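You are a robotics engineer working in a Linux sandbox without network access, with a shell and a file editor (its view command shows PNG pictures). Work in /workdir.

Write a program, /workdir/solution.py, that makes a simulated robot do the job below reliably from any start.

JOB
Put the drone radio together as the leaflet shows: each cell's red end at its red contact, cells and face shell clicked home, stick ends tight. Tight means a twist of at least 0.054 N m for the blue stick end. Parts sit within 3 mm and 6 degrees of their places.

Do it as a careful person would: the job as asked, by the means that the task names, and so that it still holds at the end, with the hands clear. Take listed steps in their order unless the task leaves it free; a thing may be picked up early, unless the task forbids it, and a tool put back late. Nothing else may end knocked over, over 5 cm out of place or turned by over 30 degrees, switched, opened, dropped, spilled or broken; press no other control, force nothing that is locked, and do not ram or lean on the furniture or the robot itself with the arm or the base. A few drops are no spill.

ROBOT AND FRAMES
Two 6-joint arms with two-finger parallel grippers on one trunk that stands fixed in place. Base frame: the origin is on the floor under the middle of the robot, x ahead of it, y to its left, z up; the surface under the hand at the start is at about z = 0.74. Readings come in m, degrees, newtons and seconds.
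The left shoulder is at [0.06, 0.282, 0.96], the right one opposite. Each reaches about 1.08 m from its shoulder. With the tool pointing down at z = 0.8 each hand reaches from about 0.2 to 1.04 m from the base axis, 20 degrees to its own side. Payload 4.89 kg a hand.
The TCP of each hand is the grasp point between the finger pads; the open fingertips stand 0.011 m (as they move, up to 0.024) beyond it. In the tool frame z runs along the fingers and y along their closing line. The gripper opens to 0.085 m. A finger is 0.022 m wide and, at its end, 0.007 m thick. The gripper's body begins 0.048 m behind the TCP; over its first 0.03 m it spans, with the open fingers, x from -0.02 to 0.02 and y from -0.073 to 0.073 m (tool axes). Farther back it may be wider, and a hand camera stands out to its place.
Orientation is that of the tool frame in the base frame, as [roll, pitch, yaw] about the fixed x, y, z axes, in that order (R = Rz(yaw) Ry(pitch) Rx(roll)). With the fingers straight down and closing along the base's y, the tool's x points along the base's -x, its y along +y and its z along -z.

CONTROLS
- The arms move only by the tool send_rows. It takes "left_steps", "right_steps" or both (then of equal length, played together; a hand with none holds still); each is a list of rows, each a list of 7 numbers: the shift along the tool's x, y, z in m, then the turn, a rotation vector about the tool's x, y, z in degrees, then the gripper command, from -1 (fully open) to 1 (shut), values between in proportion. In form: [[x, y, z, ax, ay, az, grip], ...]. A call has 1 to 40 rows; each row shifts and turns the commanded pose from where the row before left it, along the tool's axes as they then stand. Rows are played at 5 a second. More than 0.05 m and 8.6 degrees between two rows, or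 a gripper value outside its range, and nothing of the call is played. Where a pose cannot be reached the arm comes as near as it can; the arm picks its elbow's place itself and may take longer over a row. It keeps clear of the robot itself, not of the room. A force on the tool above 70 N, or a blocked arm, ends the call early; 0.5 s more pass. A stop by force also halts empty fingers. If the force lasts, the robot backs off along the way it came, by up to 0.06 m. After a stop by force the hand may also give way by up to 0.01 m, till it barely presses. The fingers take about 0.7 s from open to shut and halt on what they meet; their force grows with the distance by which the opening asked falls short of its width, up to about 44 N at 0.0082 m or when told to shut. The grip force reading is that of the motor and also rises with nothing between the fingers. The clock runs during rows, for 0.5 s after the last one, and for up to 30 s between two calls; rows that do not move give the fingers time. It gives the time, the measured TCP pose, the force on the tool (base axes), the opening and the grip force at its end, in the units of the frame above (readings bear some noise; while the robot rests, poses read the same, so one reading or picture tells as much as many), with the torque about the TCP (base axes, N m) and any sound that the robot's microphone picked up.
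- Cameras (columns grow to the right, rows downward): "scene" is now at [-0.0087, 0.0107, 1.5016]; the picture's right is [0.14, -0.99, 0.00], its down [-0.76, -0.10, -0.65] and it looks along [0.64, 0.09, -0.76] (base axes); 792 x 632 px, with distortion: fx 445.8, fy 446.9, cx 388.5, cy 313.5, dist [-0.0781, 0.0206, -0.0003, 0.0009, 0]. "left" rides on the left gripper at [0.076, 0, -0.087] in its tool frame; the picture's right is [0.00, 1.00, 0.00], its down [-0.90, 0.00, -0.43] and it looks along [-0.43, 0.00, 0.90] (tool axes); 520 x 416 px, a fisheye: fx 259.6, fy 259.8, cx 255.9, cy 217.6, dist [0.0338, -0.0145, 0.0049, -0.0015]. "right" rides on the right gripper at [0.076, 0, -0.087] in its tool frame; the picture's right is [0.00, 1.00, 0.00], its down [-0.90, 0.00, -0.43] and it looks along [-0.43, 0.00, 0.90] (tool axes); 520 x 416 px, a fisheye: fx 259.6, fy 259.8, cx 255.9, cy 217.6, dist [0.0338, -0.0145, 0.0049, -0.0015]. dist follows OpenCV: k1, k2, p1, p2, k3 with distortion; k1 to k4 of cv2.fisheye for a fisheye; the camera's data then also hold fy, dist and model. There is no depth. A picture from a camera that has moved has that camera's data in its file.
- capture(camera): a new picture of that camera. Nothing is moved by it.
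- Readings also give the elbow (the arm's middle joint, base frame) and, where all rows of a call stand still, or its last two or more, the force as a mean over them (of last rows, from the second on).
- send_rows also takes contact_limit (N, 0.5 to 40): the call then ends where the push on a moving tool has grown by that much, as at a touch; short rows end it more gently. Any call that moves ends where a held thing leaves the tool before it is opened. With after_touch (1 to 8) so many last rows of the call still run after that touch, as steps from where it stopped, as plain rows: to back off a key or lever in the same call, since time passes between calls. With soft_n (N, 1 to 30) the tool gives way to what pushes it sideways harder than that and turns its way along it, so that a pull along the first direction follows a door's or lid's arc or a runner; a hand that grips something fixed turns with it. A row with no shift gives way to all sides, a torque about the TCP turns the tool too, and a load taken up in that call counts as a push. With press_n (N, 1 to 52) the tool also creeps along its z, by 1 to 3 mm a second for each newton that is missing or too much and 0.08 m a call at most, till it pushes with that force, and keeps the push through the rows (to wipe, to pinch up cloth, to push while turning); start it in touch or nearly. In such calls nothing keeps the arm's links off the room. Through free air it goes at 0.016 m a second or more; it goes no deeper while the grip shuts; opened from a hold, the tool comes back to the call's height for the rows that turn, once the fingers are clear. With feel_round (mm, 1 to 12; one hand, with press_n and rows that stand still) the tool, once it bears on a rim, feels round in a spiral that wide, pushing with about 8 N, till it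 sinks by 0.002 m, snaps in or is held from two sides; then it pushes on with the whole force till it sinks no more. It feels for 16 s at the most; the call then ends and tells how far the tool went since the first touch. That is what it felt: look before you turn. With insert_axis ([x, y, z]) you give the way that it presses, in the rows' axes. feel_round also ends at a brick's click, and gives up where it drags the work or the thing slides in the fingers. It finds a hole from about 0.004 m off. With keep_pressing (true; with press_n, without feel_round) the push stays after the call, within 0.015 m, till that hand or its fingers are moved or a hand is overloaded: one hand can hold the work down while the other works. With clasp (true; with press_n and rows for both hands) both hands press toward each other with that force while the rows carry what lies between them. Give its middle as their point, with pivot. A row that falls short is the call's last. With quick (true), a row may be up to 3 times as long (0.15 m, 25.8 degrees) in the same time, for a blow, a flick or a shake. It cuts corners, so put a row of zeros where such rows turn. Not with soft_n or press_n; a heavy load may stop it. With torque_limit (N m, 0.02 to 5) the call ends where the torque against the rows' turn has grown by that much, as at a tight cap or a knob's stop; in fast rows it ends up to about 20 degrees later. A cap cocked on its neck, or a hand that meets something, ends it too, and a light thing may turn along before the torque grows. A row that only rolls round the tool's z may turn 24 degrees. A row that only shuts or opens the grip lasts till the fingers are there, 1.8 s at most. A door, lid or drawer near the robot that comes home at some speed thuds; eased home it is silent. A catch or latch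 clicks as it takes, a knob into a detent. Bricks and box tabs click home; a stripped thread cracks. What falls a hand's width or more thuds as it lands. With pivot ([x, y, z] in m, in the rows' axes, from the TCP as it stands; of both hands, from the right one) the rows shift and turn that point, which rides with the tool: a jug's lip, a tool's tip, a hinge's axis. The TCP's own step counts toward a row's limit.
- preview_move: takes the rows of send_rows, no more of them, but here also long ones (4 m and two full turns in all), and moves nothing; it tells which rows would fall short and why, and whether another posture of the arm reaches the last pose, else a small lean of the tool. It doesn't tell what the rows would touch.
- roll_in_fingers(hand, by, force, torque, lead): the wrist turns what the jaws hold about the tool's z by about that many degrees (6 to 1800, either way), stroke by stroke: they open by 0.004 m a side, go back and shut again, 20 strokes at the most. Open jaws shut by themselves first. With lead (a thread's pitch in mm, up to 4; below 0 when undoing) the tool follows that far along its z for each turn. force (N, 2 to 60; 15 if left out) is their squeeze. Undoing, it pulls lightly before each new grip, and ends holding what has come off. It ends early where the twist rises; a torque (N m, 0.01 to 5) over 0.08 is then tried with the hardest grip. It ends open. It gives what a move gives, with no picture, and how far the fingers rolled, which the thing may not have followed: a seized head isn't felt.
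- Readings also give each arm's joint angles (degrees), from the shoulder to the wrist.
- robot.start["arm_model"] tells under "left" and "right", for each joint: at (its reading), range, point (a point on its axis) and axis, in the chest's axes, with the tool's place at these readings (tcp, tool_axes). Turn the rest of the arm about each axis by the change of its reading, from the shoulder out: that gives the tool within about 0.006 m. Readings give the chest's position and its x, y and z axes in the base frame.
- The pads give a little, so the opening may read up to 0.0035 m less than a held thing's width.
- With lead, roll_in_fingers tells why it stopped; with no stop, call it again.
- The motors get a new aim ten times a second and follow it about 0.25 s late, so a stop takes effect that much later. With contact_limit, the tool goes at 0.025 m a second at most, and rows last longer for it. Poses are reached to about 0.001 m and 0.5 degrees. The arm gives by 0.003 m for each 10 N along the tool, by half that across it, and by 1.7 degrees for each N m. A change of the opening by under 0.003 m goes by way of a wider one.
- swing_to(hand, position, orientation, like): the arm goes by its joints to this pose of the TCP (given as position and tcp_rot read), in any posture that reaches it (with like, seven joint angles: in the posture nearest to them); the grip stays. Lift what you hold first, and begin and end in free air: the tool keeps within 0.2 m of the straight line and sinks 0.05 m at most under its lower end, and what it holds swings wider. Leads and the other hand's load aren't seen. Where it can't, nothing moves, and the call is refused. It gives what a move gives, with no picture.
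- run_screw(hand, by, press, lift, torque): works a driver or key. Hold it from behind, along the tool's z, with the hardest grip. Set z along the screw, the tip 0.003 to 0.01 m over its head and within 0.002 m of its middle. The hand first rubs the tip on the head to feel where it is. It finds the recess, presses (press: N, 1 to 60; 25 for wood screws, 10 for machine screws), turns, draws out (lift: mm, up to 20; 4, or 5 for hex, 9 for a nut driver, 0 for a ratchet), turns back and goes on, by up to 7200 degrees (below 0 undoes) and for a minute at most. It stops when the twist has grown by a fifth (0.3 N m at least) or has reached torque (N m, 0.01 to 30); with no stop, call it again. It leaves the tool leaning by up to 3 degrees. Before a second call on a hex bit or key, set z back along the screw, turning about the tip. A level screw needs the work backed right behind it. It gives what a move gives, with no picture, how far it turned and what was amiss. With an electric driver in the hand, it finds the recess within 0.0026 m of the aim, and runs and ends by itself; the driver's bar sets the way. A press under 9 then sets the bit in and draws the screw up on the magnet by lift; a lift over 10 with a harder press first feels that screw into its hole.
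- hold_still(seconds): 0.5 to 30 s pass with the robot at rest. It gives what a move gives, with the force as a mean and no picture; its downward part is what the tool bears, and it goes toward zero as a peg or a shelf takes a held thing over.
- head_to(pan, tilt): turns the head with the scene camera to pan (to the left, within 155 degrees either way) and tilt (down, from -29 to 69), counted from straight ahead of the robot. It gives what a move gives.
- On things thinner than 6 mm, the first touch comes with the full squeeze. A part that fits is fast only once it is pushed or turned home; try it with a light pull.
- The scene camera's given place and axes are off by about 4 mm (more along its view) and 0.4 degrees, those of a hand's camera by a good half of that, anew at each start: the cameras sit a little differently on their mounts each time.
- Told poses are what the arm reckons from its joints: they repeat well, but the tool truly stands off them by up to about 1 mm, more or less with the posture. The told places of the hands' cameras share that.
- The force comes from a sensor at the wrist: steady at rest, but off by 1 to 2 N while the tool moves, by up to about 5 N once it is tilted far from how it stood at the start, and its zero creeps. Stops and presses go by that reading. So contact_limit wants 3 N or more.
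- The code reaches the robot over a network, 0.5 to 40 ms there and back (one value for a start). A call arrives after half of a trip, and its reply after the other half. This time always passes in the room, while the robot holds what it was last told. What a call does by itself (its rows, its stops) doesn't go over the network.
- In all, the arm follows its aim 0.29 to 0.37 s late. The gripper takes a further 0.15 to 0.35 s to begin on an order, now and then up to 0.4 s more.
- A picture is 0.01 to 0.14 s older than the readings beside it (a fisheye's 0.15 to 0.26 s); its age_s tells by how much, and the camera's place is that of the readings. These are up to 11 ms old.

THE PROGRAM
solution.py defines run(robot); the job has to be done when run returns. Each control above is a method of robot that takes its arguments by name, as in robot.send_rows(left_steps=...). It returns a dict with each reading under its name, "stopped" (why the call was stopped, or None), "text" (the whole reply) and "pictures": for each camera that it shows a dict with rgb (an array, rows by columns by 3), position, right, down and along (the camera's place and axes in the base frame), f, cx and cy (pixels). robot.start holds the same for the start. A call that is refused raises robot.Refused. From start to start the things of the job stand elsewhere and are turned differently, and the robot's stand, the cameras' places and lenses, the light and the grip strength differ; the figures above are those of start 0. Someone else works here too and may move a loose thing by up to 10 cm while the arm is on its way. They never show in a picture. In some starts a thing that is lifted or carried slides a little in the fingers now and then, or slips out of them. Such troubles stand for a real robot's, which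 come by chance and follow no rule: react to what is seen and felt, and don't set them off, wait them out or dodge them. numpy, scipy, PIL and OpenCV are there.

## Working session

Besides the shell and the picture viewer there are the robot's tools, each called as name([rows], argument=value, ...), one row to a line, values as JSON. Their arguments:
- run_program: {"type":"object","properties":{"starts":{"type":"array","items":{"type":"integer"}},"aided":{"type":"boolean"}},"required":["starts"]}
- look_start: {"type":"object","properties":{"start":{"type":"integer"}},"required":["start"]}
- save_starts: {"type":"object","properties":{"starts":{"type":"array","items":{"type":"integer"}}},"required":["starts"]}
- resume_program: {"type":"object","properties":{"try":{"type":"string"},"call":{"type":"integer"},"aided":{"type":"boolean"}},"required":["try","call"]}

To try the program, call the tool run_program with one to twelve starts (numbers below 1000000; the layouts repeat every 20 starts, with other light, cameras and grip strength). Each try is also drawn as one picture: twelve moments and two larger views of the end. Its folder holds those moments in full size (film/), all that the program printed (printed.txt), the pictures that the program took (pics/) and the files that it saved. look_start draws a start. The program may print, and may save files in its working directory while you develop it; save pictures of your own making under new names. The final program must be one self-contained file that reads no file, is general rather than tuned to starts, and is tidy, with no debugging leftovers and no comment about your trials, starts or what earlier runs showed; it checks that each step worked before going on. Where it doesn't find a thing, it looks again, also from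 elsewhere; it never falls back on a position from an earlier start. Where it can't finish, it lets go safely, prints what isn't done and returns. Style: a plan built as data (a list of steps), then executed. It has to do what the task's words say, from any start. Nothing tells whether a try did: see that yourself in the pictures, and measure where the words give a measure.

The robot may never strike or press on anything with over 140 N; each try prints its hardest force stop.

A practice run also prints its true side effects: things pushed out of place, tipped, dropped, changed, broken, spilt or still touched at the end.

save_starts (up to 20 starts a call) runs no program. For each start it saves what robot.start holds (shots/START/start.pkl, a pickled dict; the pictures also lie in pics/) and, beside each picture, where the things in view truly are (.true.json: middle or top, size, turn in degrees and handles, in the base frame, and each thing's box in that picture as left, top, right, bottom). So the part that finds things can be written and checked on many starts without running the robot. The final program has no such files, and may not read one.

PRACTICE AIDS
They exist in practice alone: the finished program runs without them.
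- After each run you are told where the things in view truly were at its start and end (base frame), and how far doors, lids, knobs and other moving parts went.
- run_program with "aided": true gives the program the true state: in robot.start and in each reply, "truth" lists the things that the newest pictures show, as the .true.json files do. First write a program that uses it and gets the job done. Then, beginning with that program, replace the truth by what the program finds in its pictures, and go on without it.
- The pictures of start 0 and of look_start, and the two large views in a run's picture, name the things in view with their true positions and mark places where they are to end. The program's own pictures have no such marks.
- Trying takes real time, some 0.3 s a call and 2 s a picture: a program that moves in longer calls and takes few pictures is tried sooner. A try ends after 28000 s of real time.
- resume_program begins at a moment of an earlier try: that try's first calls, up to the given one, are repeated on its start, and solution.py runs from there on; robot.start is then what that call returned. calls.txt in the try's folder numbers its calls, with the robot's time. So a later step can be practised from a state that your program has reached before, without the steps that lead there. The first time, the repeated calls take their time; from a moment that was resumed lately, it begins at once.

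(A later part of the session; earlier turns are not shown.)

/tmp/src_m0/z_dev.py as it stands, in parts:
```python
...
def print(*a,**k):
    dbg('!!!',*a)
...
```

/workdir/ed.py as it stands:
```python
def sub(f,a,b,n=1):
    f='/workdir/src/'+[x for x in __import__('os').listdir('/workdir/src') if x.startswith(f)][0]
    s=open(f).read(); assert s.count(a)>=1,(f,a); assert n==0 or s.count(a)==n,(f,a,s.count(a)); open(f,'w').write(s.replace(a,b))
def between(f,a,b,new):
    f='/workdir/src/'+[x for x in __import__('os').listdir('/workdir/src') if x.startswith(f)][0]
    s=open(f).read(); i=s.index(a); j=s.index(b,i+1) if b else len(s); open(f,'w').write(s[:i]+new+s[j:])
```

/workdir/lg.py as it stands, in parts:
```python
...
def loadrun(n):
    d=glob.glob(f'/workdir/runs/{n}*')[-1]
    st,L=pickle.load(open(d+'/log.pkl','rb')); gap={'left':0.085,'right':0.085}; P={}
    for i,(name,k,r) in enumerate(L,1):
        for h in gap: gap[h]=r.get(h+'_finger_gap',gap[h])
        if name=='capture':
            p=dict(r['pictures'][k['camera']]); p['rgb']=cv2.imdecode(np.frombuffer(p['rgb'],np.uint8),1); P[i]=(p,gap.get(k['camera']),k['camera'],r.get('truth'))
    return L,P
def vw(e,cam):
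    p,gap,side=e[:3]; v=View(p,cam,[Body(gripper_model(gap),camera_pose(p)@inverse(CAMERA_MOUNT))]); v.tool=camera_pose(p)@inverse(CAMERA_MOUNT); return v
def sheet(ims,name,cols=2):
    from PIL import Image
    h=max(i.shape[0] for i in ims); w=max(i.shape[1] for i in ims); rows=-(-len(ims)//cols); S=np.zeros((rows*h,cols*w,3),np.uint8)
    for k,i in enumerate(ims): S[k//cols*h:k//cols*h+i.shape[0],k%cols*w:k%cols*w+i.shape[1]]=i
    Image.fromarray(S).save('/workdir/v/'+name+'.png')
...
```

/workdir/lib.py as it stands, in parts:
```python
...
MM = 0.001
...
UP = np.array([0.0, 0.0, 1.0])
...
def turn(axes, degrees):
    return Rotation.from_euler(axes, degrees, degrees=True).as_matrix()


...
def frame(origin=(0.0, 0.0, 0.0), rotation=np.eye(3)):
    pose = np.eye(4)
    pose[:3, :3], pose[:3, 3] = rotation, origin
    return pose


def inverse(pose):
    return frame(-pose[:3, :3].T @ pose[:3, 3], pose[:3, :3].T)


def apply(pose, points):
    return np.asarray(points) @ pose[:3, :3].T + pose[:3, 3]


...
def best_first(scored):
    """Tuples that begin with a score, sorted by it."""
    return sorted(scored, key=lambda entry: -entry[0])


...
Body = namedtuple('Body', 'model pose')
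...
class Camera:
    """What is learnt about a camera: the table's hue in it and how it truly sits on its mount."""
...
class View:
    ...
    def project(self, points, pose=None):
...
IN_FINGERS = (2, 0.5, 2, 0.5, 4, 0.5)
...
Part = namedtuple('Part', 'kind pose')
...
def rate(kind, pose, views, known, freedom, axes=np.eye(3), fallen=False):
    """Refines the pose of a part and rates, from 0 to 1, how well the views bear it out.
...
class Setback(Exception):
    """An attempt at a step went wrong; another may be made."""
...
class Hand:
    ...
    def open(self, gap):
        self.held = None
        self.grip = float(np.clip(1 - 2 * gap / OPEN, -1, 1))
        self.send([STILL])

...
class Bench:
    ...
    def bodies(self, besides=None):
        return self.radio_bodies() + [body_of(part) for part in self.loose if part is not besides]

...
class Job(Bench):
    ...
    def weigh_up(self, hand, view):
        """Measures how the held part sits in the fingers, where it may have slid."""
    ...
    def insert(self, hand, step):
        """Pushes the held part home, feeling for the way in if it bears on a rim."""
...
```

View /workdir/v/a.png

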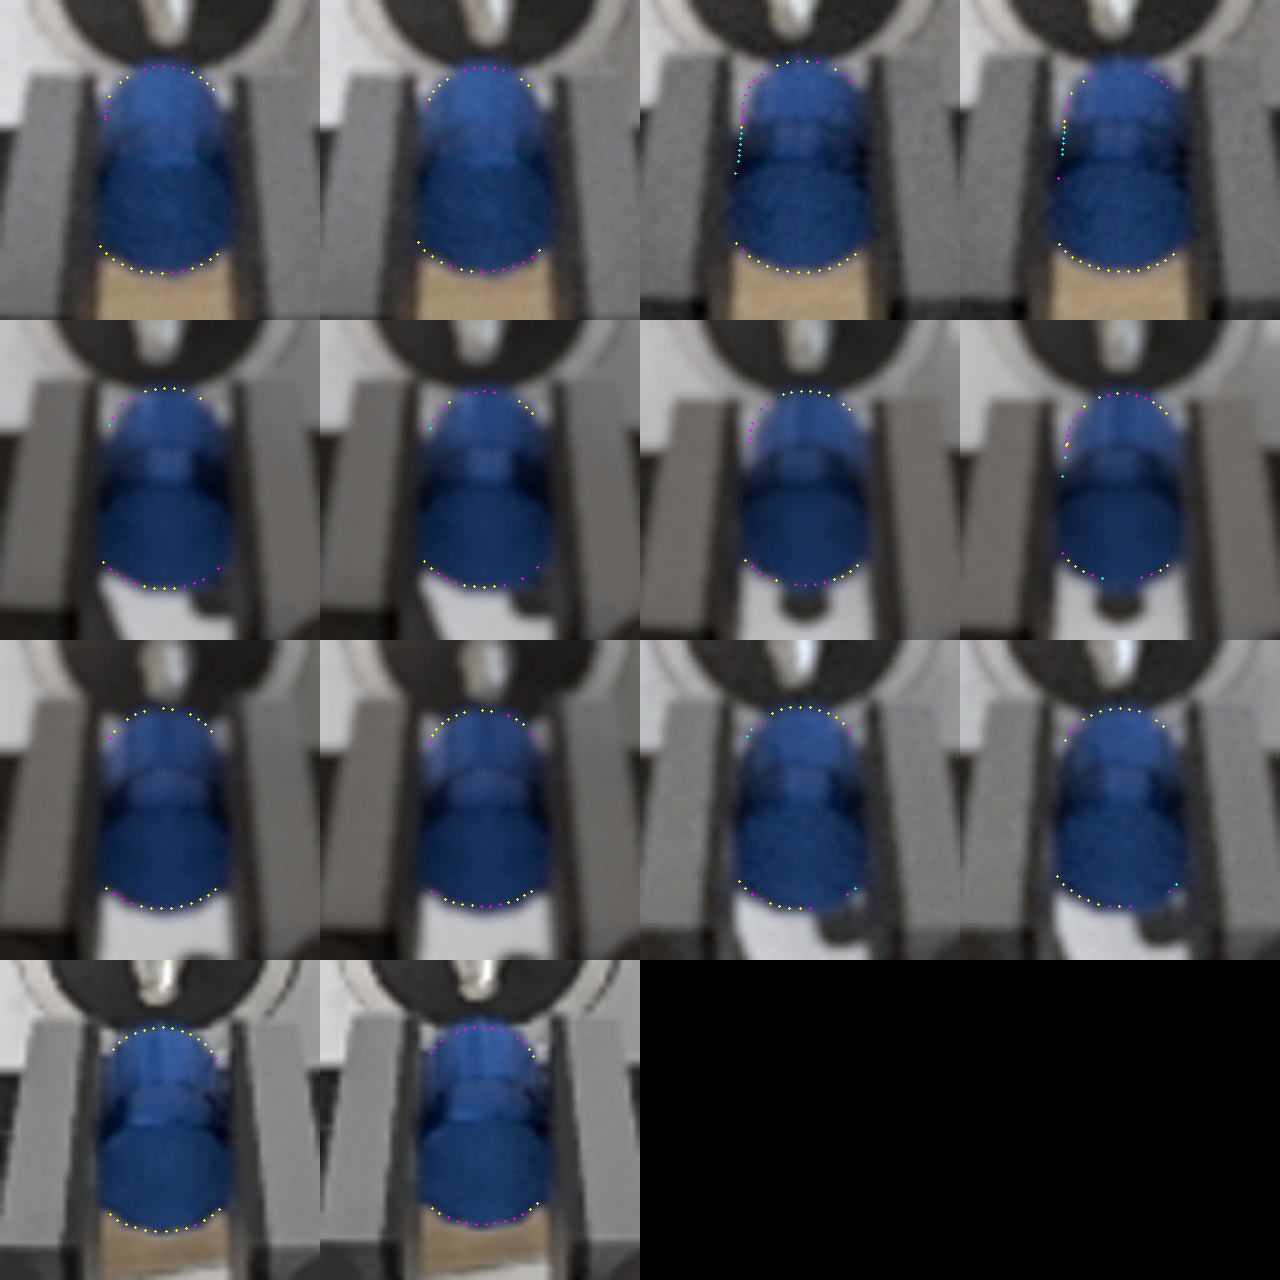

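```bash
cd /workdir; python - <<'E'
from ed import *
between('g_',"    def weigh_up(","    # Setting a part down",'''    def weigh_up(self, hand, view):
        """Measures how the held part sits in the fingers, where it may have slid.

        A slide along the line of sight hardly shows, so one is only believed on clear evidence.
        """
        kind, in_tool = hand.held
        pinch, rated = frame(apply(in_tool, UP * kind.pinch)), []
        for down, across, tilt in itertools.product((0, 4, 8), (0, 5, -5), (0, 10, -10)):
            slide = frame(np.array([across, 0, down]) * MM, turn('y', tilt))
            guess = hand.pose @ pinch @ slide @ inverse(pinch) @ in_tool
            rating, pose = rate(kind, guess, [view], self.bodies(), IN_FINGERS, hand.pose[:3, :3])
            merit = 0.75 * rating if down or across or tilt else rating
            rated.append((merit, rating, pose))
            if merit > 1.2 * kind.rating:
                break
        _, rating, pose = best_first(rated)[0]
        if rating < 0.7 * kind.rating:
            raise Setback(f'the {kind.name} has slid out of true')
        hand.held = Part(kind, inverse(hand.pose) @ pose)
        return Body(kind.model, pose)

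''')
E
grep -n 'capture left look<look_from<look_along' runs/046_start615/out.txt; cat > /tmp/q7.py <<'E'
import sys; sys.path.insert(0,'/workdir')
from lg import *
import re
n='046_start615'; L,P=loadrun(n); txt=open(f'/workdir/runs/{n}/out.txt').read()
ids=[int(x) for x in re.findall(r'#(\d+) capture left look<look_from<look_along',txt)]; ims=[]; cam=Camera(); vw(P[3],cam)
for i in ids:
  for j in (i-4,i-2,i):
    v=vw(P[j],cam); t=min((t for t in P[i][3] if t['name']=='blue stick end'),key=lambda t:t['centre'][2]); c=np.round(v.project(np.array(t['centre']))).astype(int); h=26
    im=np.clip(v.image,0,255).astype(np.uint8)[c[1]-h:c[1]+h,c[0]-h:c[0]+h]; ims.append(gam(cv2.resize(im,None,fx=5,fy=5,interpolation=cv2.INTER_CUBIC),0.7))
  print(i,t)
sheet(ims,'a',6)
E
python /tmp/q7.py
```

```text
519:#288 capture left look<look_from<look_along
565:#309 capture left look<look_from<look_along
654:#349 capture left look<look_from<look_along
700:#369 capture left look<look_from<look_along
789:#409 capture left look<look_from<look_along
288 {'name': 'blue stick end', 'centre': [0.565, 0.185, 0.747], 'size': [0.014, 0.014, 0.018], 'yaw': 10.0, 'tilt': 86, 'foot_top_z': [0.737, 0.757]}
309 {'name': 'blue stick end', 'centre': [0.564, 0.196, 0.747], 'size': [0.014, 0.014, 0.018], 'yaw': -171.0, 'tilt': 86, 'foot_top_z': [0.737, 0.757]}
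349 {'name': 'blue stick end', 'centre': [0.553, 0.188, 0.747], 'size': [0.014, 0.014, 0.018], 'yaw': 179.0, 'tilt': 86, 'foot_top_z': [0.737, 0.757]}
369 {'name': 'blue stick end', 'centre': [0.558, 0.163, 0.747], 'size': [0.014, 0.014, 0.018], 'yaw': 175.0, 'tilt': 86, 'foot_top_z': [0.737, 0.757]}
409 {'name': 'blue stick end', 'centre': [0.552, 0.188, 0.747], 'size': [0.014, 0.014, 0.018], 'yaw': -170.0, 'tilt': 86, 'foot_top_z': [0.737, 0.757]}
```

View /workdir/v/a.png

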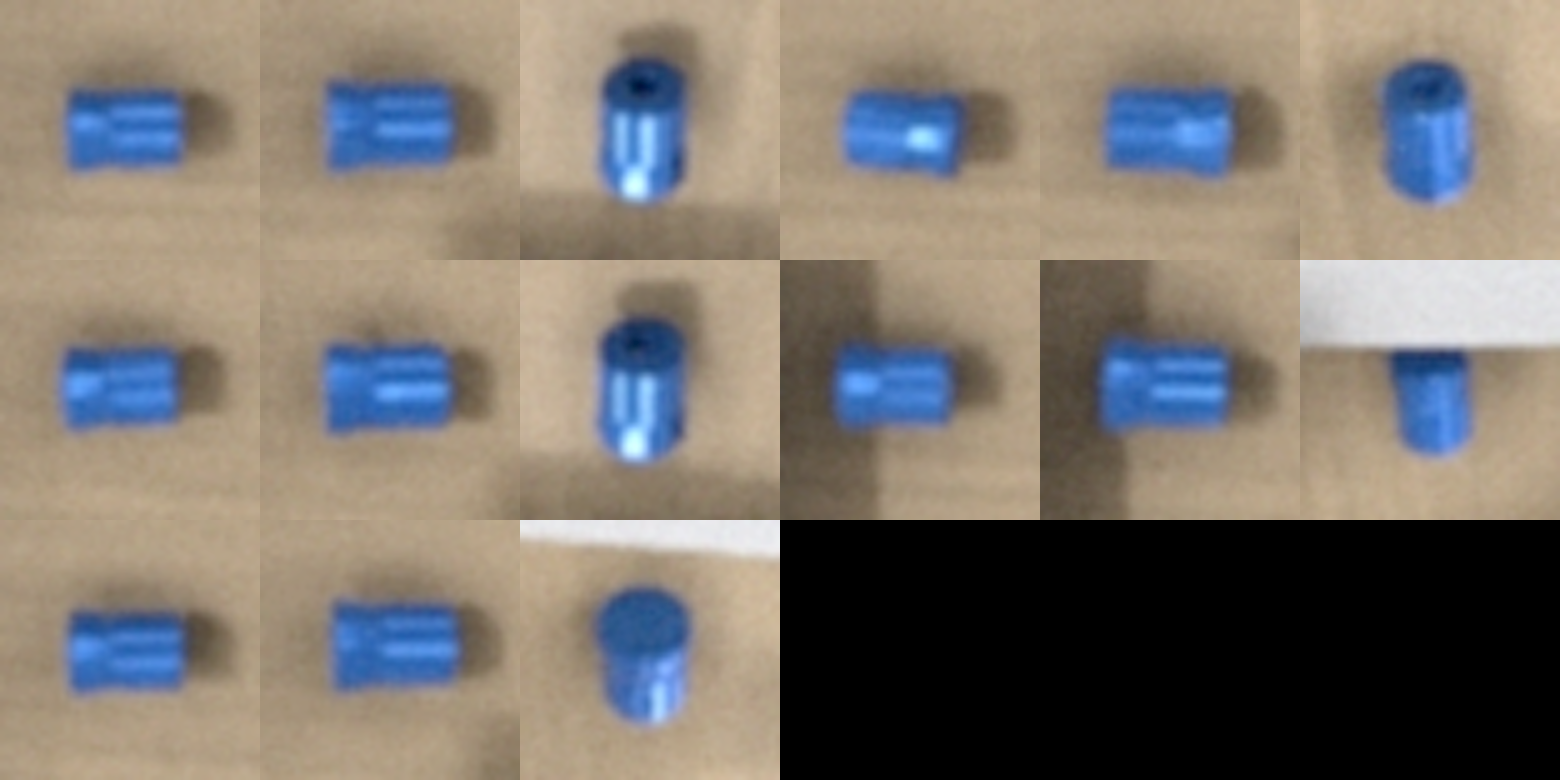

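View /workdir/v/a.png

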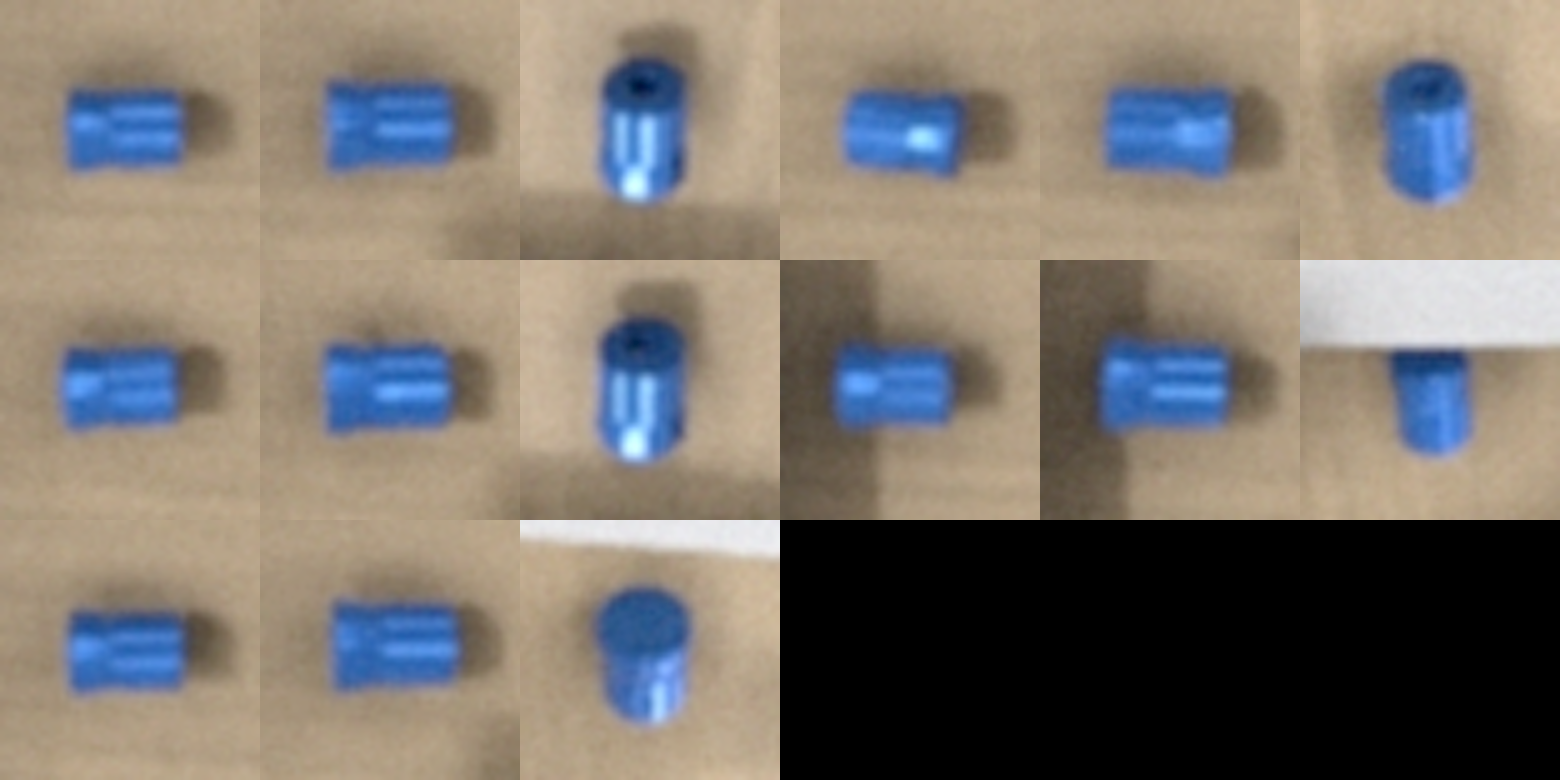

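```bash
cd /workdir; sed -i "s|    txt=open(d+'/out.txt').read()|    txt=open(d+'/out.txt').read() if os.path.exists(d+'/out.txt') else ''|" /tmp/q8.py; python /tmp/q8.py && python /tmp/q9.py
```

```text
169
0 027_start139 276 hole -0.45 rate 0.26 0.31 d -0.04 miss d 0.09 
1 027_start139 316 hole 0.22 rate 0.91 0.84 d 0.07 miss d 0.12 
2 027_start139 440 hole 0.16 rate 0.90 0.88 d 0.02 miss d -0.01 
3 027_start150 359 hole 0.21 rate 0.89 0.80 d 0.09 miss d 0.11 
4 027_start150 383 hole -0.07 rate 0.73 0.82 d -0.09 miss d -0.16 
5 027_start150 511 hole 0.12 rate 0.80 0.77 d 0.03 miss d 0.04 
6 027_start150 532 hole 0.28 rate 0.86 0.78 d 0.08 miss d 0.14 
7 027_start150 556 hole -0.33 rate 0.83 0.91 d -0.08 miss d -0.24 
8 027_start216 292 hole -0.21 rate 0.82 0.89 d -0.07 miss d -0.17 
9 028_start137 312 hole -0.24 rate 0.75 0.86 d -0.12 miss d -0.20 
10 028_start207 441 hole -0.23 rate 0.86 0.94 d -0.08 miss d -0.21 
11 028_start213 347 hole 0.15 rate 0.78 0.74 d 0.04 miss d 0.06 
12 028_start217 501 hole -0.29 rate 0.78 0.84 d -0.07 miss d -0.15 
13 028_start219 406 hole -0.24 rate 0.83 0.87 d -0.04 miss d -0.27 
14 028_start223 304 hole 0.01 rate 0.63 0.76 d -0.13 miss d -0.15 <<<
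15 028_start223 347 hole 0.02 rate 0.81 0.86 d -0.05 miss d -0.03 <<<
16 028_start224 320 hole -0.25 rate 0.70 0.86 d -0.16 miss d -0.22 
17 030_start244 176 hole 0.35 rate 0.90 0.78 d 0.12 miss d 0.15 
18 030_start244 197 hole 0.18 rate 0.81 0.75 d 0.06 miss d 0.09 
19 030_start254 292 hole -0.52 rate 0.30 0.35 d -0.06 miss d -0.01 
20 030_start254 346 hole -0.61 rate 0.33 0.38 d -0.05 miss d 0.05 
21 030_start254 395 hole 0.03 rate 0.34 0.40 d -0.06 miss d 0.03 <<<
22 030_start254 449 hole 0.16 rate 0.29 0.34 d -0.05 miss d -0.01 <<<
23 030_start254 493 hole 0.07 rate 0.31 0.35 d -0.04 miss d 0.03 <<<
24 030_start254 519 hole 0.17 rate 0.28 0.36 d -0.08 miss d 0.03 <<<
25 030_start254 563 hole -0.12 rate 0.34 0.32 d 0.02 miss d -0.09 <<<
26 030_start254 584 hole -0.10 rate 0.43 0.39 d 0.05 miss d -0.12 <<<
27 030_start254 636 hole -0.32 rate 0.53 0.57 d -0.05 miss d -0.01 
28 030_start254 665 hole 0.14 rate 0.34 0.38 d -0.05 miss d -0.23 <<<
29 030_start254 694 hole 0.17 rate 0.28 0.37 d -0.09 miss d 0.06 <<<
30 033_start300 445 hole 0.27 rate 0.80 0.71 d 0.09 miss d 0.15 
31 033_start300 466 hole 0.14 rate 0.89 0.82 d 0.06 miss d 0.11 
32 033_start301 317 hole -0.25 rate 0.81 0.92 d -0.12 miss d -0.14 
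33 033_start305 374 hole -0.15 rate 0.81 0.87 d -0.06 miss d -0.19 
34 033_start306 469 hole 0.19 rate 0.81 0.76 d 0.05 miss d 0.11 
35 033_start308 332 hole -0.24 rate 0.86 0.89 d -0.03 miss d -0.06 
36 033_start308 429 hole 0.18 rate 0.90 0.81 d 0.08 miss d 0.12 
37 033_start312 373 hole -0.25 rate 0.77 0.89 d -0.12 miss d -0.19 
38 033_start318 408 hole 0.13 rate 0.79 0.80 d -0.01 miss d -0.02 <<<
39 033_start318 513 hole -0.43 rate 0.70 0.87 d -0.17 miss d -0.17 
40 038_start515 179 hole 0.18 rate 0.89 0.86 d 0.03 miss d 0.05 
41 040_start522 457 hole -0.20 rate 0.67 0.86 d -0.18 miss d -0.32 
42 040_start525 352 hole 0.00 rate 0.82 0.80 d 0.02 miss d -0.06 
43 040_start525 453 hole -0.26 rate 0.77 0.91 d -0.14 miss d -0.21 
44 040_start525 495 hole 0.09 rate 0.91 0.88 d 0.03 miss d 0.04 
45 040_start525 574 hole -0.25 rate 0.73 0.83 d -0.10 miss d -0.24 
46 040_start527 350 hole 0.26 rate 0.91 0.83 d 0.07 miss d 0.11 
47 040_start527 371 hole 0.01 rate 0.87 0.79 d 0.08 miss d 0.15 
48 040_start527 467 hole -0.32 rate 0.77 0.96 d -0.19 miss d -0.29 
49 040_start527 488 hole -0.40 rate 0.80 0.91 d -0.12 miss d -0.32 
50 040_start530 414 hole 0.07 rate 0.84 0.88 d -0.04 miss d -0.02 <<<
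51 040_start530 435 hole -0.25 rate 0.72 0.86 d -0.14 miss d -0.20 
52 040_start533 282 hole 0.16 rate 0.88 0.86 d 0.02 miss d -0.02 
53 040_start533 381 hole 0.14 rate 0.89 0.85 d 0.03 miss d 0.05 
54 040_start533 402 hole 0.12 rate 0.94 0.86 d 0.08 miss d 0.14 
55 040_start533 423 hole 0.11 rate 0.94 0.87 d 0.07 miss d 0.14 
56 040_start533 444 hole 0.01 rate 0.89 0.88 d 0.02 miss d 0.05 
57 040_start534 395 hole 0.39 rate 0.93 0.80 d 0.13 miss d 0.17 
58 040_start534 419 hole -0.32 rate 0.75 0.86 d -0.11 miss d -0.21 
59 040_start534 518 hole 0.18 rate 0.88 0.91 d -0.04 miss d -0.05 <<<
60 040_start534 539 hole 0.13 rate 0.91 0.83 d 0.08 miss d 0.12 
61 040_start534 560 hole 0.16 rate 0.90 0.82 d 0.07 miss d 0.11 
62 040_start534 603 hole -0.28 rate 0.66 0.84 d -0.18 miss d -0.21 
63 040_start535 282 hole 0.06 rate 0.90 0.75 d 0.15 miss d 0.24 
64 040_start535 357 hole 0.14 rate 0.92 0.83 d 0.09 miss d 0.12 
65 040_start538 367 hole -0.18 rate 0.72 0.82 d -0.09 miss d -0.13 
66 040_start538 468 hole -0.21 rate 0.76 0.83 d -0.07 miss d -0.09 
67 040_start538 489 hole -0.42 rate 0.77 0.93 d -0.16 miss d -0.32 
68 040_start539 397 hole 0.21 rate 0.86 0.86 d -0.00 miss d -0.01 <<<
69 040_start539 414 hole 0.27 rate 0.89 0.87 d 0.02 miss d 0.13 
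70 040_start539 457 hole 0.25 rate 0.87 0.86 d 0.01 miss d -0.00 
71 040_start540 405 hole -0.23 rate 0.83 0.94 d -0.11 miss d -0.12 
72 041_start541 289 hole 0.25 rate 0.87 0.84 d 0.03 miss d -0.06 
73 041_start554 423 hole 0.15 rate 0.87 0.87 d 0.00 miss d 0.08 
74 041_start554 444 hole -0.39 rate 0.80 0.92 d -0.12 miss d -0.32 
75 042_start539 302 hole -0.43 rate 0.83 0.96 d -0.13 miss d -0.22 
76 042_start539 397 hole 0.40 rate 0.95 0.81 d 0.13 miss d 0.20 
77 042_start539 418 hole -0.36 rate 0.85 0.92 d -0.07 miss d -0.25 
78 042_start542 338 hole 0.26 rate 0.90 0.86 d 0.05 miss d 0.07 
79 042_start542 359 hole -0.32 rate 0.83 0.94 d -0.12 miss d -0.22 
80 042_start542 454 hole -0.18 rate 0.35 0.34 d 0.01 miss d 0.14 <<<
81 042_start542 494 hole -0.27 rate 0.78 0.92 d -0.13 miss d -0.24 
82 042_start544 371 hole -0.27 rate 0.73 0.86 d -0.13 miss d -0.17 
83 042_start544 466 hole -0.33 rate 0.79 0.97 d -0.19 miss d -0.26 
84 042_start544 486 hole 0.02 rate 0.82 0.77 d 0.05 miss d 0.20 
85 042_start544 507 hole 0.05 rate 0.93 0.88 d 0.05 miss d 0.12 
86 042_start544 528 hole 0.09 rate 0.93 0.89 d 0.04 miss d 0.11 
87 042_start544 549 hole -0.38 rate 0.78 0.90 d -0.12 miss d -0.17 
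88 042_start544 592 hole -0.26 rate 0.78 0.88 d -0.10 miss d -0.19 
89 042_start545 331 hole 0.20 rate 0.98 0.87 d 0.11 miss d 0.18 
90 042_start545 427 hole 0.33 rate 0.95 0.79 d 0.15 miss d 0.20 
91 042_start545 448 hole -0.38 rate 0.78 0.94 d -0.16 miss d -0.32 
92 042_start546 357 hole -0.37 rate 0.77 0.98 d -0.21 miss d -0.39 
93 042_start546 378 hole 0.20 rate 0.93 0.84 d 0.09 miss d 0.17 
94 042_start546 399 hole -0.39 rate 0.83 0.94 d -0.11 miss d -0.28 
95 042_start546 494 hole -0.39 rate 0.82 0.98 d -0.17 miss d -0.30 
96 042_start547 332 hole 0.19 rate 0.85 0.84 d 0.01 miss d 0.03 
97 042_start548 421 hole 0.18 rate 0.85 0.82 d 0.03 miss d 0.09 
98 042_start548 466 hole 0.21 rate 0.91 0.87 d 0.04 miss d 0.07 
99 043_start550 433 hole 0.43 rate 0.84 0.82 d 0.02 miss d 0.04 
100 043_start550 454 hole -0.39 rate 0.78 0.93 d -0.16 miss d -0.29 
101 043_start552 302 hole -1.15 rate 0.66 0.64 d 0.03 miss d -0.08 <<<
102 043_start552 321 hole -0.34 rate 0.77 0.96 d -0.20 miss d -0.30 
103 043_start552 340 hole -0.39 rate 0.77 0.95 d -0.18 miss d -0.27 
104 043_start552 439 hole 0.30 rate 0.89 0.81 d 0.08 miss d 0.03 
105 043_start553 350 hole 0.04 rate 0.90 0.87 d 0.03 miss d -0.00 
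106 043_start553 371 hole -0.43 rate 0.84 0.93 d -0.09 miss d -0.28 
107 043_start553 497 hole -0.69 rate 0.83 0.91 d -0.08 miss d -0.20 
108 043_start555 379 hole -0.28 rate 0.89 0.94 d -0.05 miss d -0.13 
109 043_start555 493 hole 0.14 rate 0.90 0.83 d 0.07 miss d 0.11 
110 043_start555 517 hole -0.18 rate 0.75 0.80 d -0.05 miss d -0.14 
111 043_start556 479 hole -0.38 rate 0.88 0.98 d -0.10 miss d -0.29 
112 043_start557 386 hole 0.03 rate 0.89 0.87 d 0.02 miss d 0.09 
113 043_start557 407 hole -0.40 rate 0.78 0.92 d -0.15 miss d -0.27 
114 043_start557 430 hole -0.12 rate 0.80 0.87 d -0.07 miss d -0.10 
115 044_start543 278 hole 0.17 rate 0.95 0.93 d 0.02 miss d 0.02 
116 044_start543 298 hole 0.18 rate 0.96 0.94 d 0.03 miss d 0.03 
117 044_start543 399 hole -0.26 rate 0.82 0.88 d -0.06 miss d -0.16 
118 044_start558 420 hole -0.20 rate 0.67 0.74 d -0.07 miss d -0.14 
119 044_start558 483 hole -0.28 rate 0.80 0.92 d -0.12 miss d -0.21 
120 044_start560 356 hole 0.05 rate 0.91 0.86 d 0.05 miss d 0.09 
121 044_start561 295 hole 0.18 rate 0.85 0.79 d 0.06 miss d 0.06 
122 044_start561 336 hole 0.23 rate 0.89 0.81 d 0.08 miss d 0.15 
123 044_start561 357 hole 0.35 rate 0.89 0.83 d 0.07 miss d 0.07 
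124 044_start561 378 hole -0.28 rate 0.82 0.90 d -0.08 miss d -0.26 
125 044_start561 496 hole 0.14 rate 0.91 0.85 d 0.06 miss d 0.11 
126 044_start561 517 hole 0.06 rate 0.90 0.84 d 0.06 miss d 0.11 
127 044_start562 315 hole -0.25 rate 0.71 0.83 d -0.12 miss d -0.19 
128 044_start562 410 hole -0.18 rate 0.98 0.98 d 0.00 miss d -0.09 <<<
129 044_start564 289 hole -0.29 rate 0.75 0.78 d -0.02 miss d -0.37 
130 044_start564 388 hole 0.13 rate 0.85 0.82 d 0.03 miss d 0.06 
131 044_start565 345 hole -0.30 rate 0.85 0.98 d -0.12 miss d -0.23 
132 044_start566 341 hole -0.42 rate 0.76 0.92 d -0.16 miss d -0.27 
133 044_start566 358 hole -0.47 rate 0.75 0.93 d -0.17 miss d -0.30 
134 044_start566 379 hole -0.28 rate 0.83 0.85 d -0.03 miss d -0.20 
135 044_start566 474 hole -0.22 rate 0.89 0.96 d -0.07 miss d -0.05 
136 044_start567 314 hole 0.26 rate 0.97 0.86 d 0.10 miss d 0.16 
137 044_start567 430 hole 0.18 rate 0.94 0.83 d 0.11 miss d 0.11 
138 044_start567 451 hole 0.16 rate 0.85 0.78 d 0.08 miss d 0.14 
139 044_start568 457 hole -0.17 rate 0.79 0.91 d -0.11 miss d -0.21 
140 045_start569 321 hole -0.03 rate 0.68 0.77 d -0.09 miss d -0.08 
141 045_start569 342 hole 0.30 rate 0.89 0.83 d 0.06 miss d 0.05 
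142 045_start569 448 hole -0.22 rate 0.83 0.90 d -0.07 miss d -0.18 
143 045_start571 294 hole 0.24 rate 0.96 0.89 d 0.07 miss d 0.14 
144 045_start572 397 hole 0.16 rate 0.78 0.79 d -0.01 miss d 0.01 <<<
145 045_start572 418 hole -0.25 rate 0.82 0.92 d -0.10 miss d -0.25 
146 045_start573 361 hole -0.20 rate 0.79 0.92 d -0.13 miss d -0.13 
147 045_start573 461 hole 0.25 rate 0.86 0.85 d 0.01 miss d 0.05 
148 045_start573 481 hole 0.35 rate 0.91 0.84 d 0.07 miss d 0.08 
149 045_start573 504 hole -0.26 rate 0.74 0.85 d -0.11 miss d -0.13 
150 045_start574 413 hole 0.19 rate 0.86 0.81 d 0.05 miss d 0.13 
151 045_start574 459 hole 0.19 rate 0.90 0.85 d 0.05 miss d 0.08 
152 045_start574 480 hole 0.22 rate 0.88 0.82 d 0.06 miss d 0.10 
153 045_start575 343 hole 0.21 rate 0.90 0.85 d 0.05 miss d 0.06 
154 045_start576 690 hole -0.27 rate 0.78 0.86 d -0.08 miss d -0.20 
155 045_start577 279 hole 0.01 rate 0.85 0.84 d 0.01 miss d 0.04 
156 045_start577 302 hole 0.21 rate 0.82 0.84 d -0.02 miss d -0.02 <<<
157 045_start577 378 hole -0.26 rate 0.72 0.87 d -0.15 miss d -0.21 
158 045_start577 424 hole 0.08 rate 0.92 0.88 d 0.04 miss d 0.01 
159 045_start578 299 hole 0.16 rate 0.87 0.78 d 0.09 miss d 0.15 
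160 045_start578 398 hole -0.00 rate 0.92 0.77 d 0.15 miss d 0.18 <<<
161 045_start579 379 hole 0.06 rate 0.94 0.97 d -0.03 miss d -0.04 <<<
162 045_start585 350 hole -0.27 rate 0.91 0.97 d -0.06 miss d -0.13 
163 046_start596 230 hole -0.97 rate 0.52 0.75 d -0.24 miss d -0.30 
164 046_start615 288 hole 0.13 rate 0.84 0.81 d 0.03 miss d 0.04 
165 046_start615 309 hole -0.05 rate 0.89 0.81 d 0.08 miss d 0.12 <<<
166 046_start615 349 hole 0.01 rate 0.87 0.84 d 0.03 miss d 0.01 
167 046_start615 369 hole 0.07 rate 0.70 0.76 d -0.06 miss d -0.13 <<<
168 046_start615 409 hole -0.29 rate 0.77 0.85 d -0.08 miss d -0.20 
```

View /workdir/v/a.png

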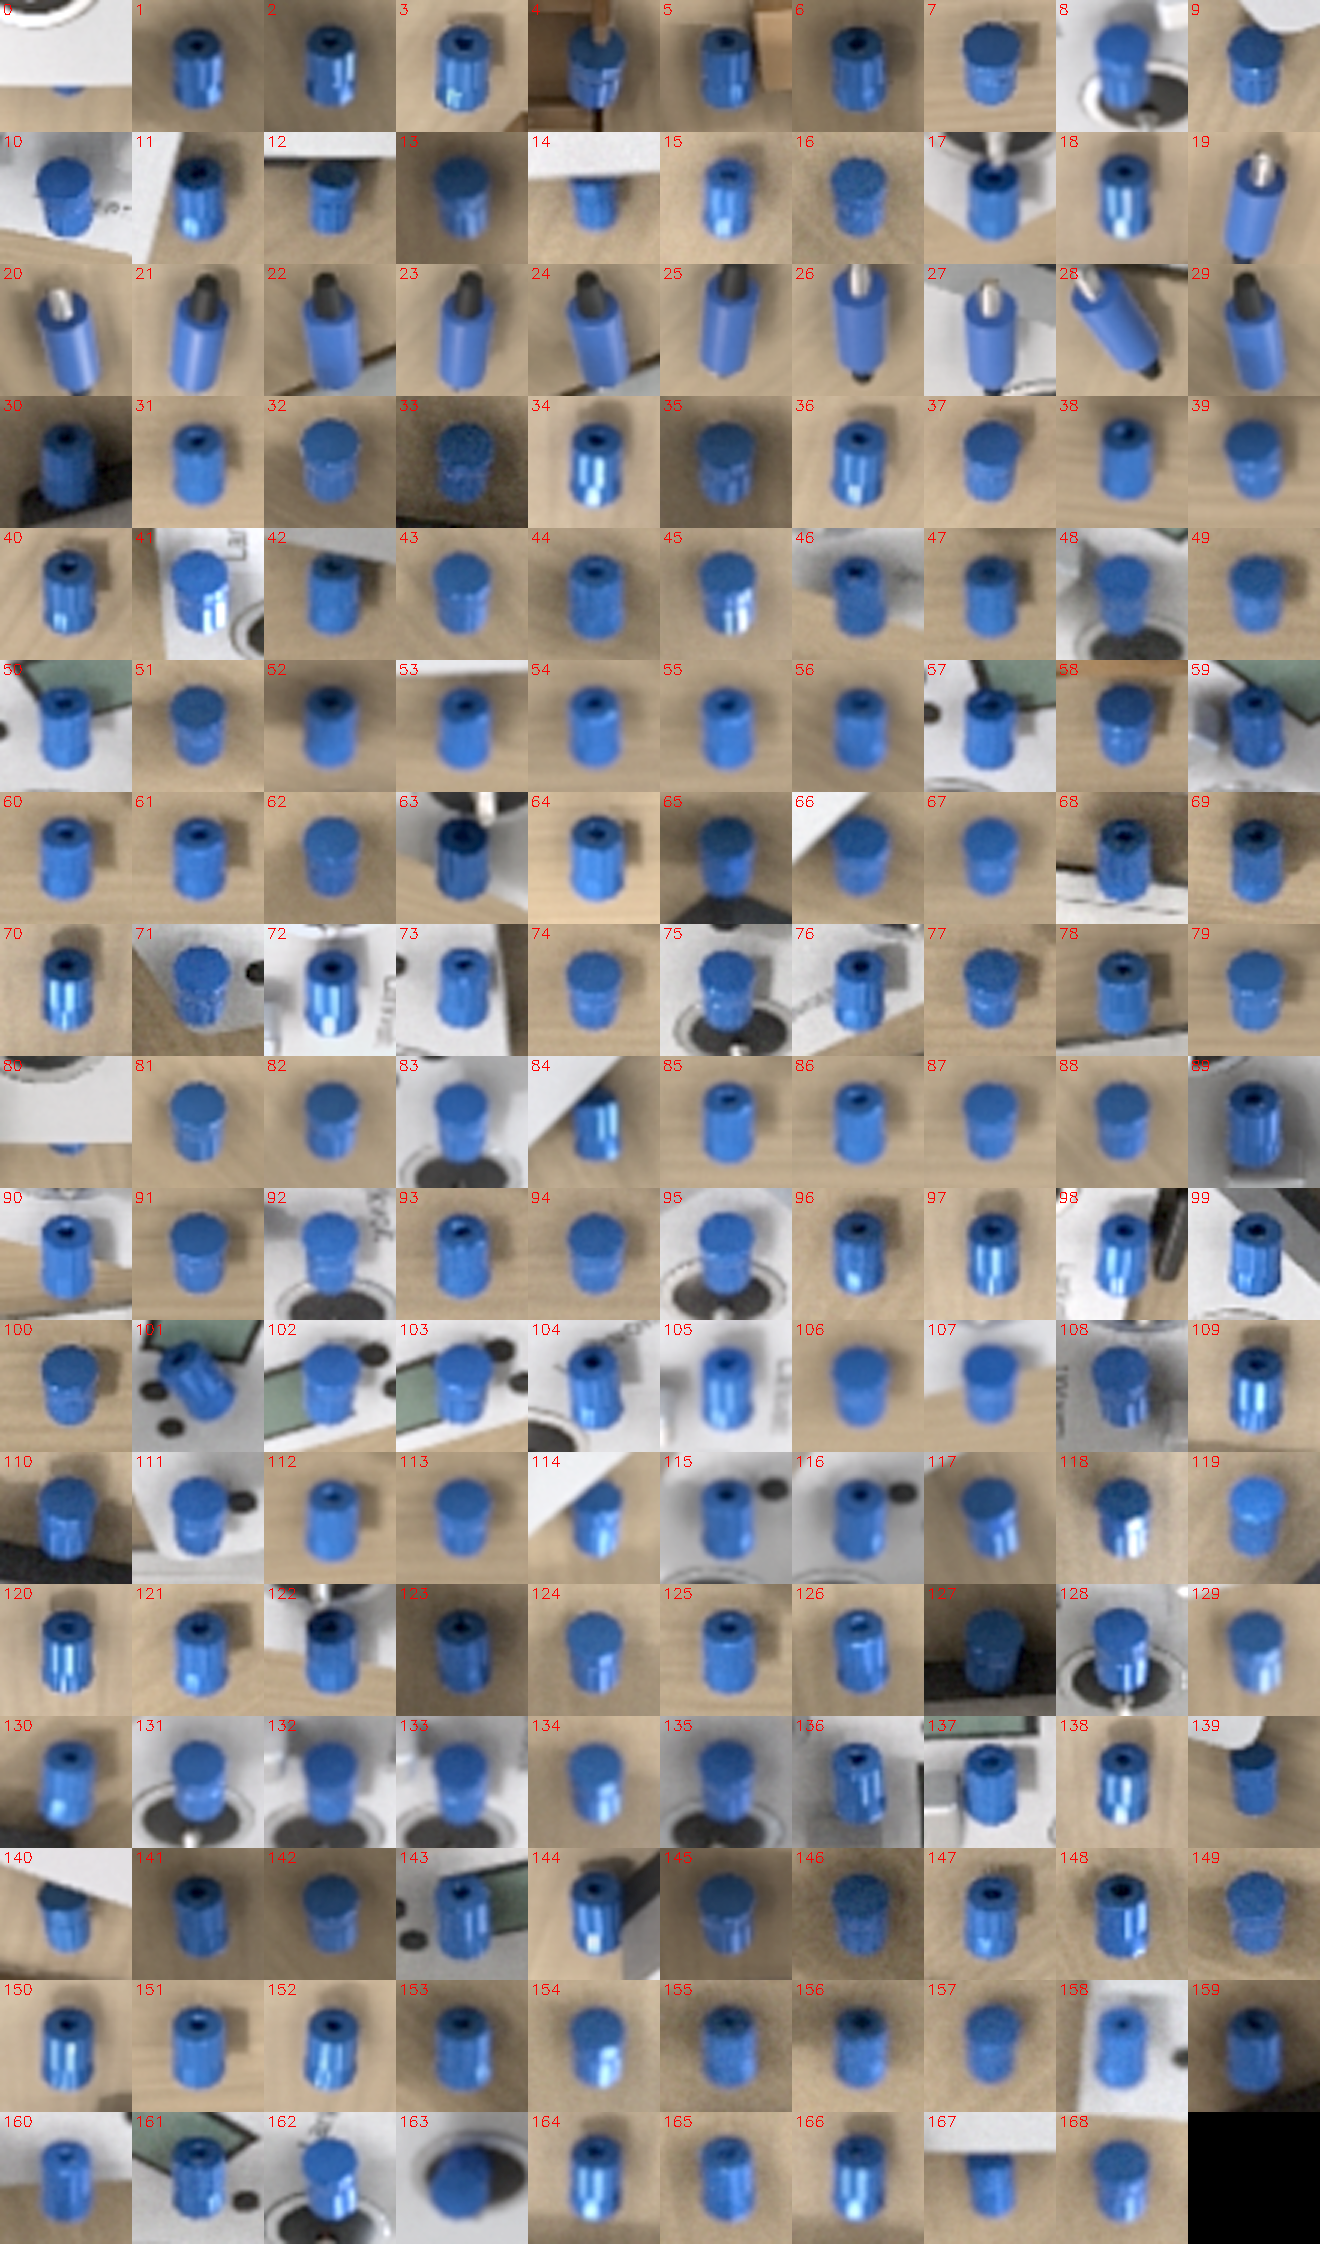

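```bash
cd /workdir; wc -l src/*; cat build.sh; cat ed.py; grep -n "def " src/g_job*
```

```text
   91 src/a_geom.py
  219 src/b_models.py
  340 src/c_vision.py
  226 src/d_kinds.py
  174 src/e_hand.py
  253 src/f_bench.py
  431 src/g_job.py
   81 src/z_dev.py
 1815 total
#!/bin/bash
cd /workdir; cat src/[a-y]_*.py > lib.py
[ "$1" = dev ] && cat lib.py src/z_dev.py $2 > solution.py
[ "$1" = final ] && cp lib.py solution.py
exit 0
def sub(f,a,b,n=1):
    f='/workdir/src/'+[x for x in __import__('os').listdir('/workdir/src') if x.startswith(f)][0]
    s=open(f).read(); assert s.count(a)>=1,(f,a); assert n==0 or s.count(a)==n,(f,a,s.count(a)); open(f,'w').write(s.replace(a,b))
def between(f,a,b,new):
    f='/workdir/src/'+[x for x in __import__('os').listdir('/workdir/src') if x.startswith(f)][0]
    s=open(f).read(); i=s.index(a); j=s.index(b,i+1) if b else len(s); open(f,'w').write(s[:i]+new+s[j:])
18:def fingertips(grasp):
23:def sweep(grasp):
30:def floor_for(part):
38:def awkwardness(tool):
43:def is_near(pose, seat, across, upward, degrees):
51:    def __init__(self, robot):
57:    def next_of(self, steps):
65:    def carry_out(self, step):
76:    def free_hands(self):
86:    def let_go(self, hand):
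95:    def release(self, hand):
102:    def squared(self, part):
115:    def choose_grasp(self, hand, part, seat):
142:    def trespass(self, tool, pose):
148:    def crowding(self, grasp, others):
159:    def suits(self, hand, held, seat):
166:    def pick(self, hand, part, seat):
192:    def weigh_up(self, hand, view):
215:    def set_down(self, hand):
224:    def landings(self, hand):
258:    def mount(self, step):
278:    def bring(self, hand, step):
294:    def setting_for(self, hand, step):
299:    def take_stock(self, hand, view, radio_shows):
304:    def insert(self, hand, step):
317:    def is_seated(self, step, hand):
336:    def tighten(self, step):
360:    def bears_twist(self, hand, tool):
392:def seat_at(x, y, z, rotation=np.eye(3)):
416:def title(step):
420:def run(robot):
```

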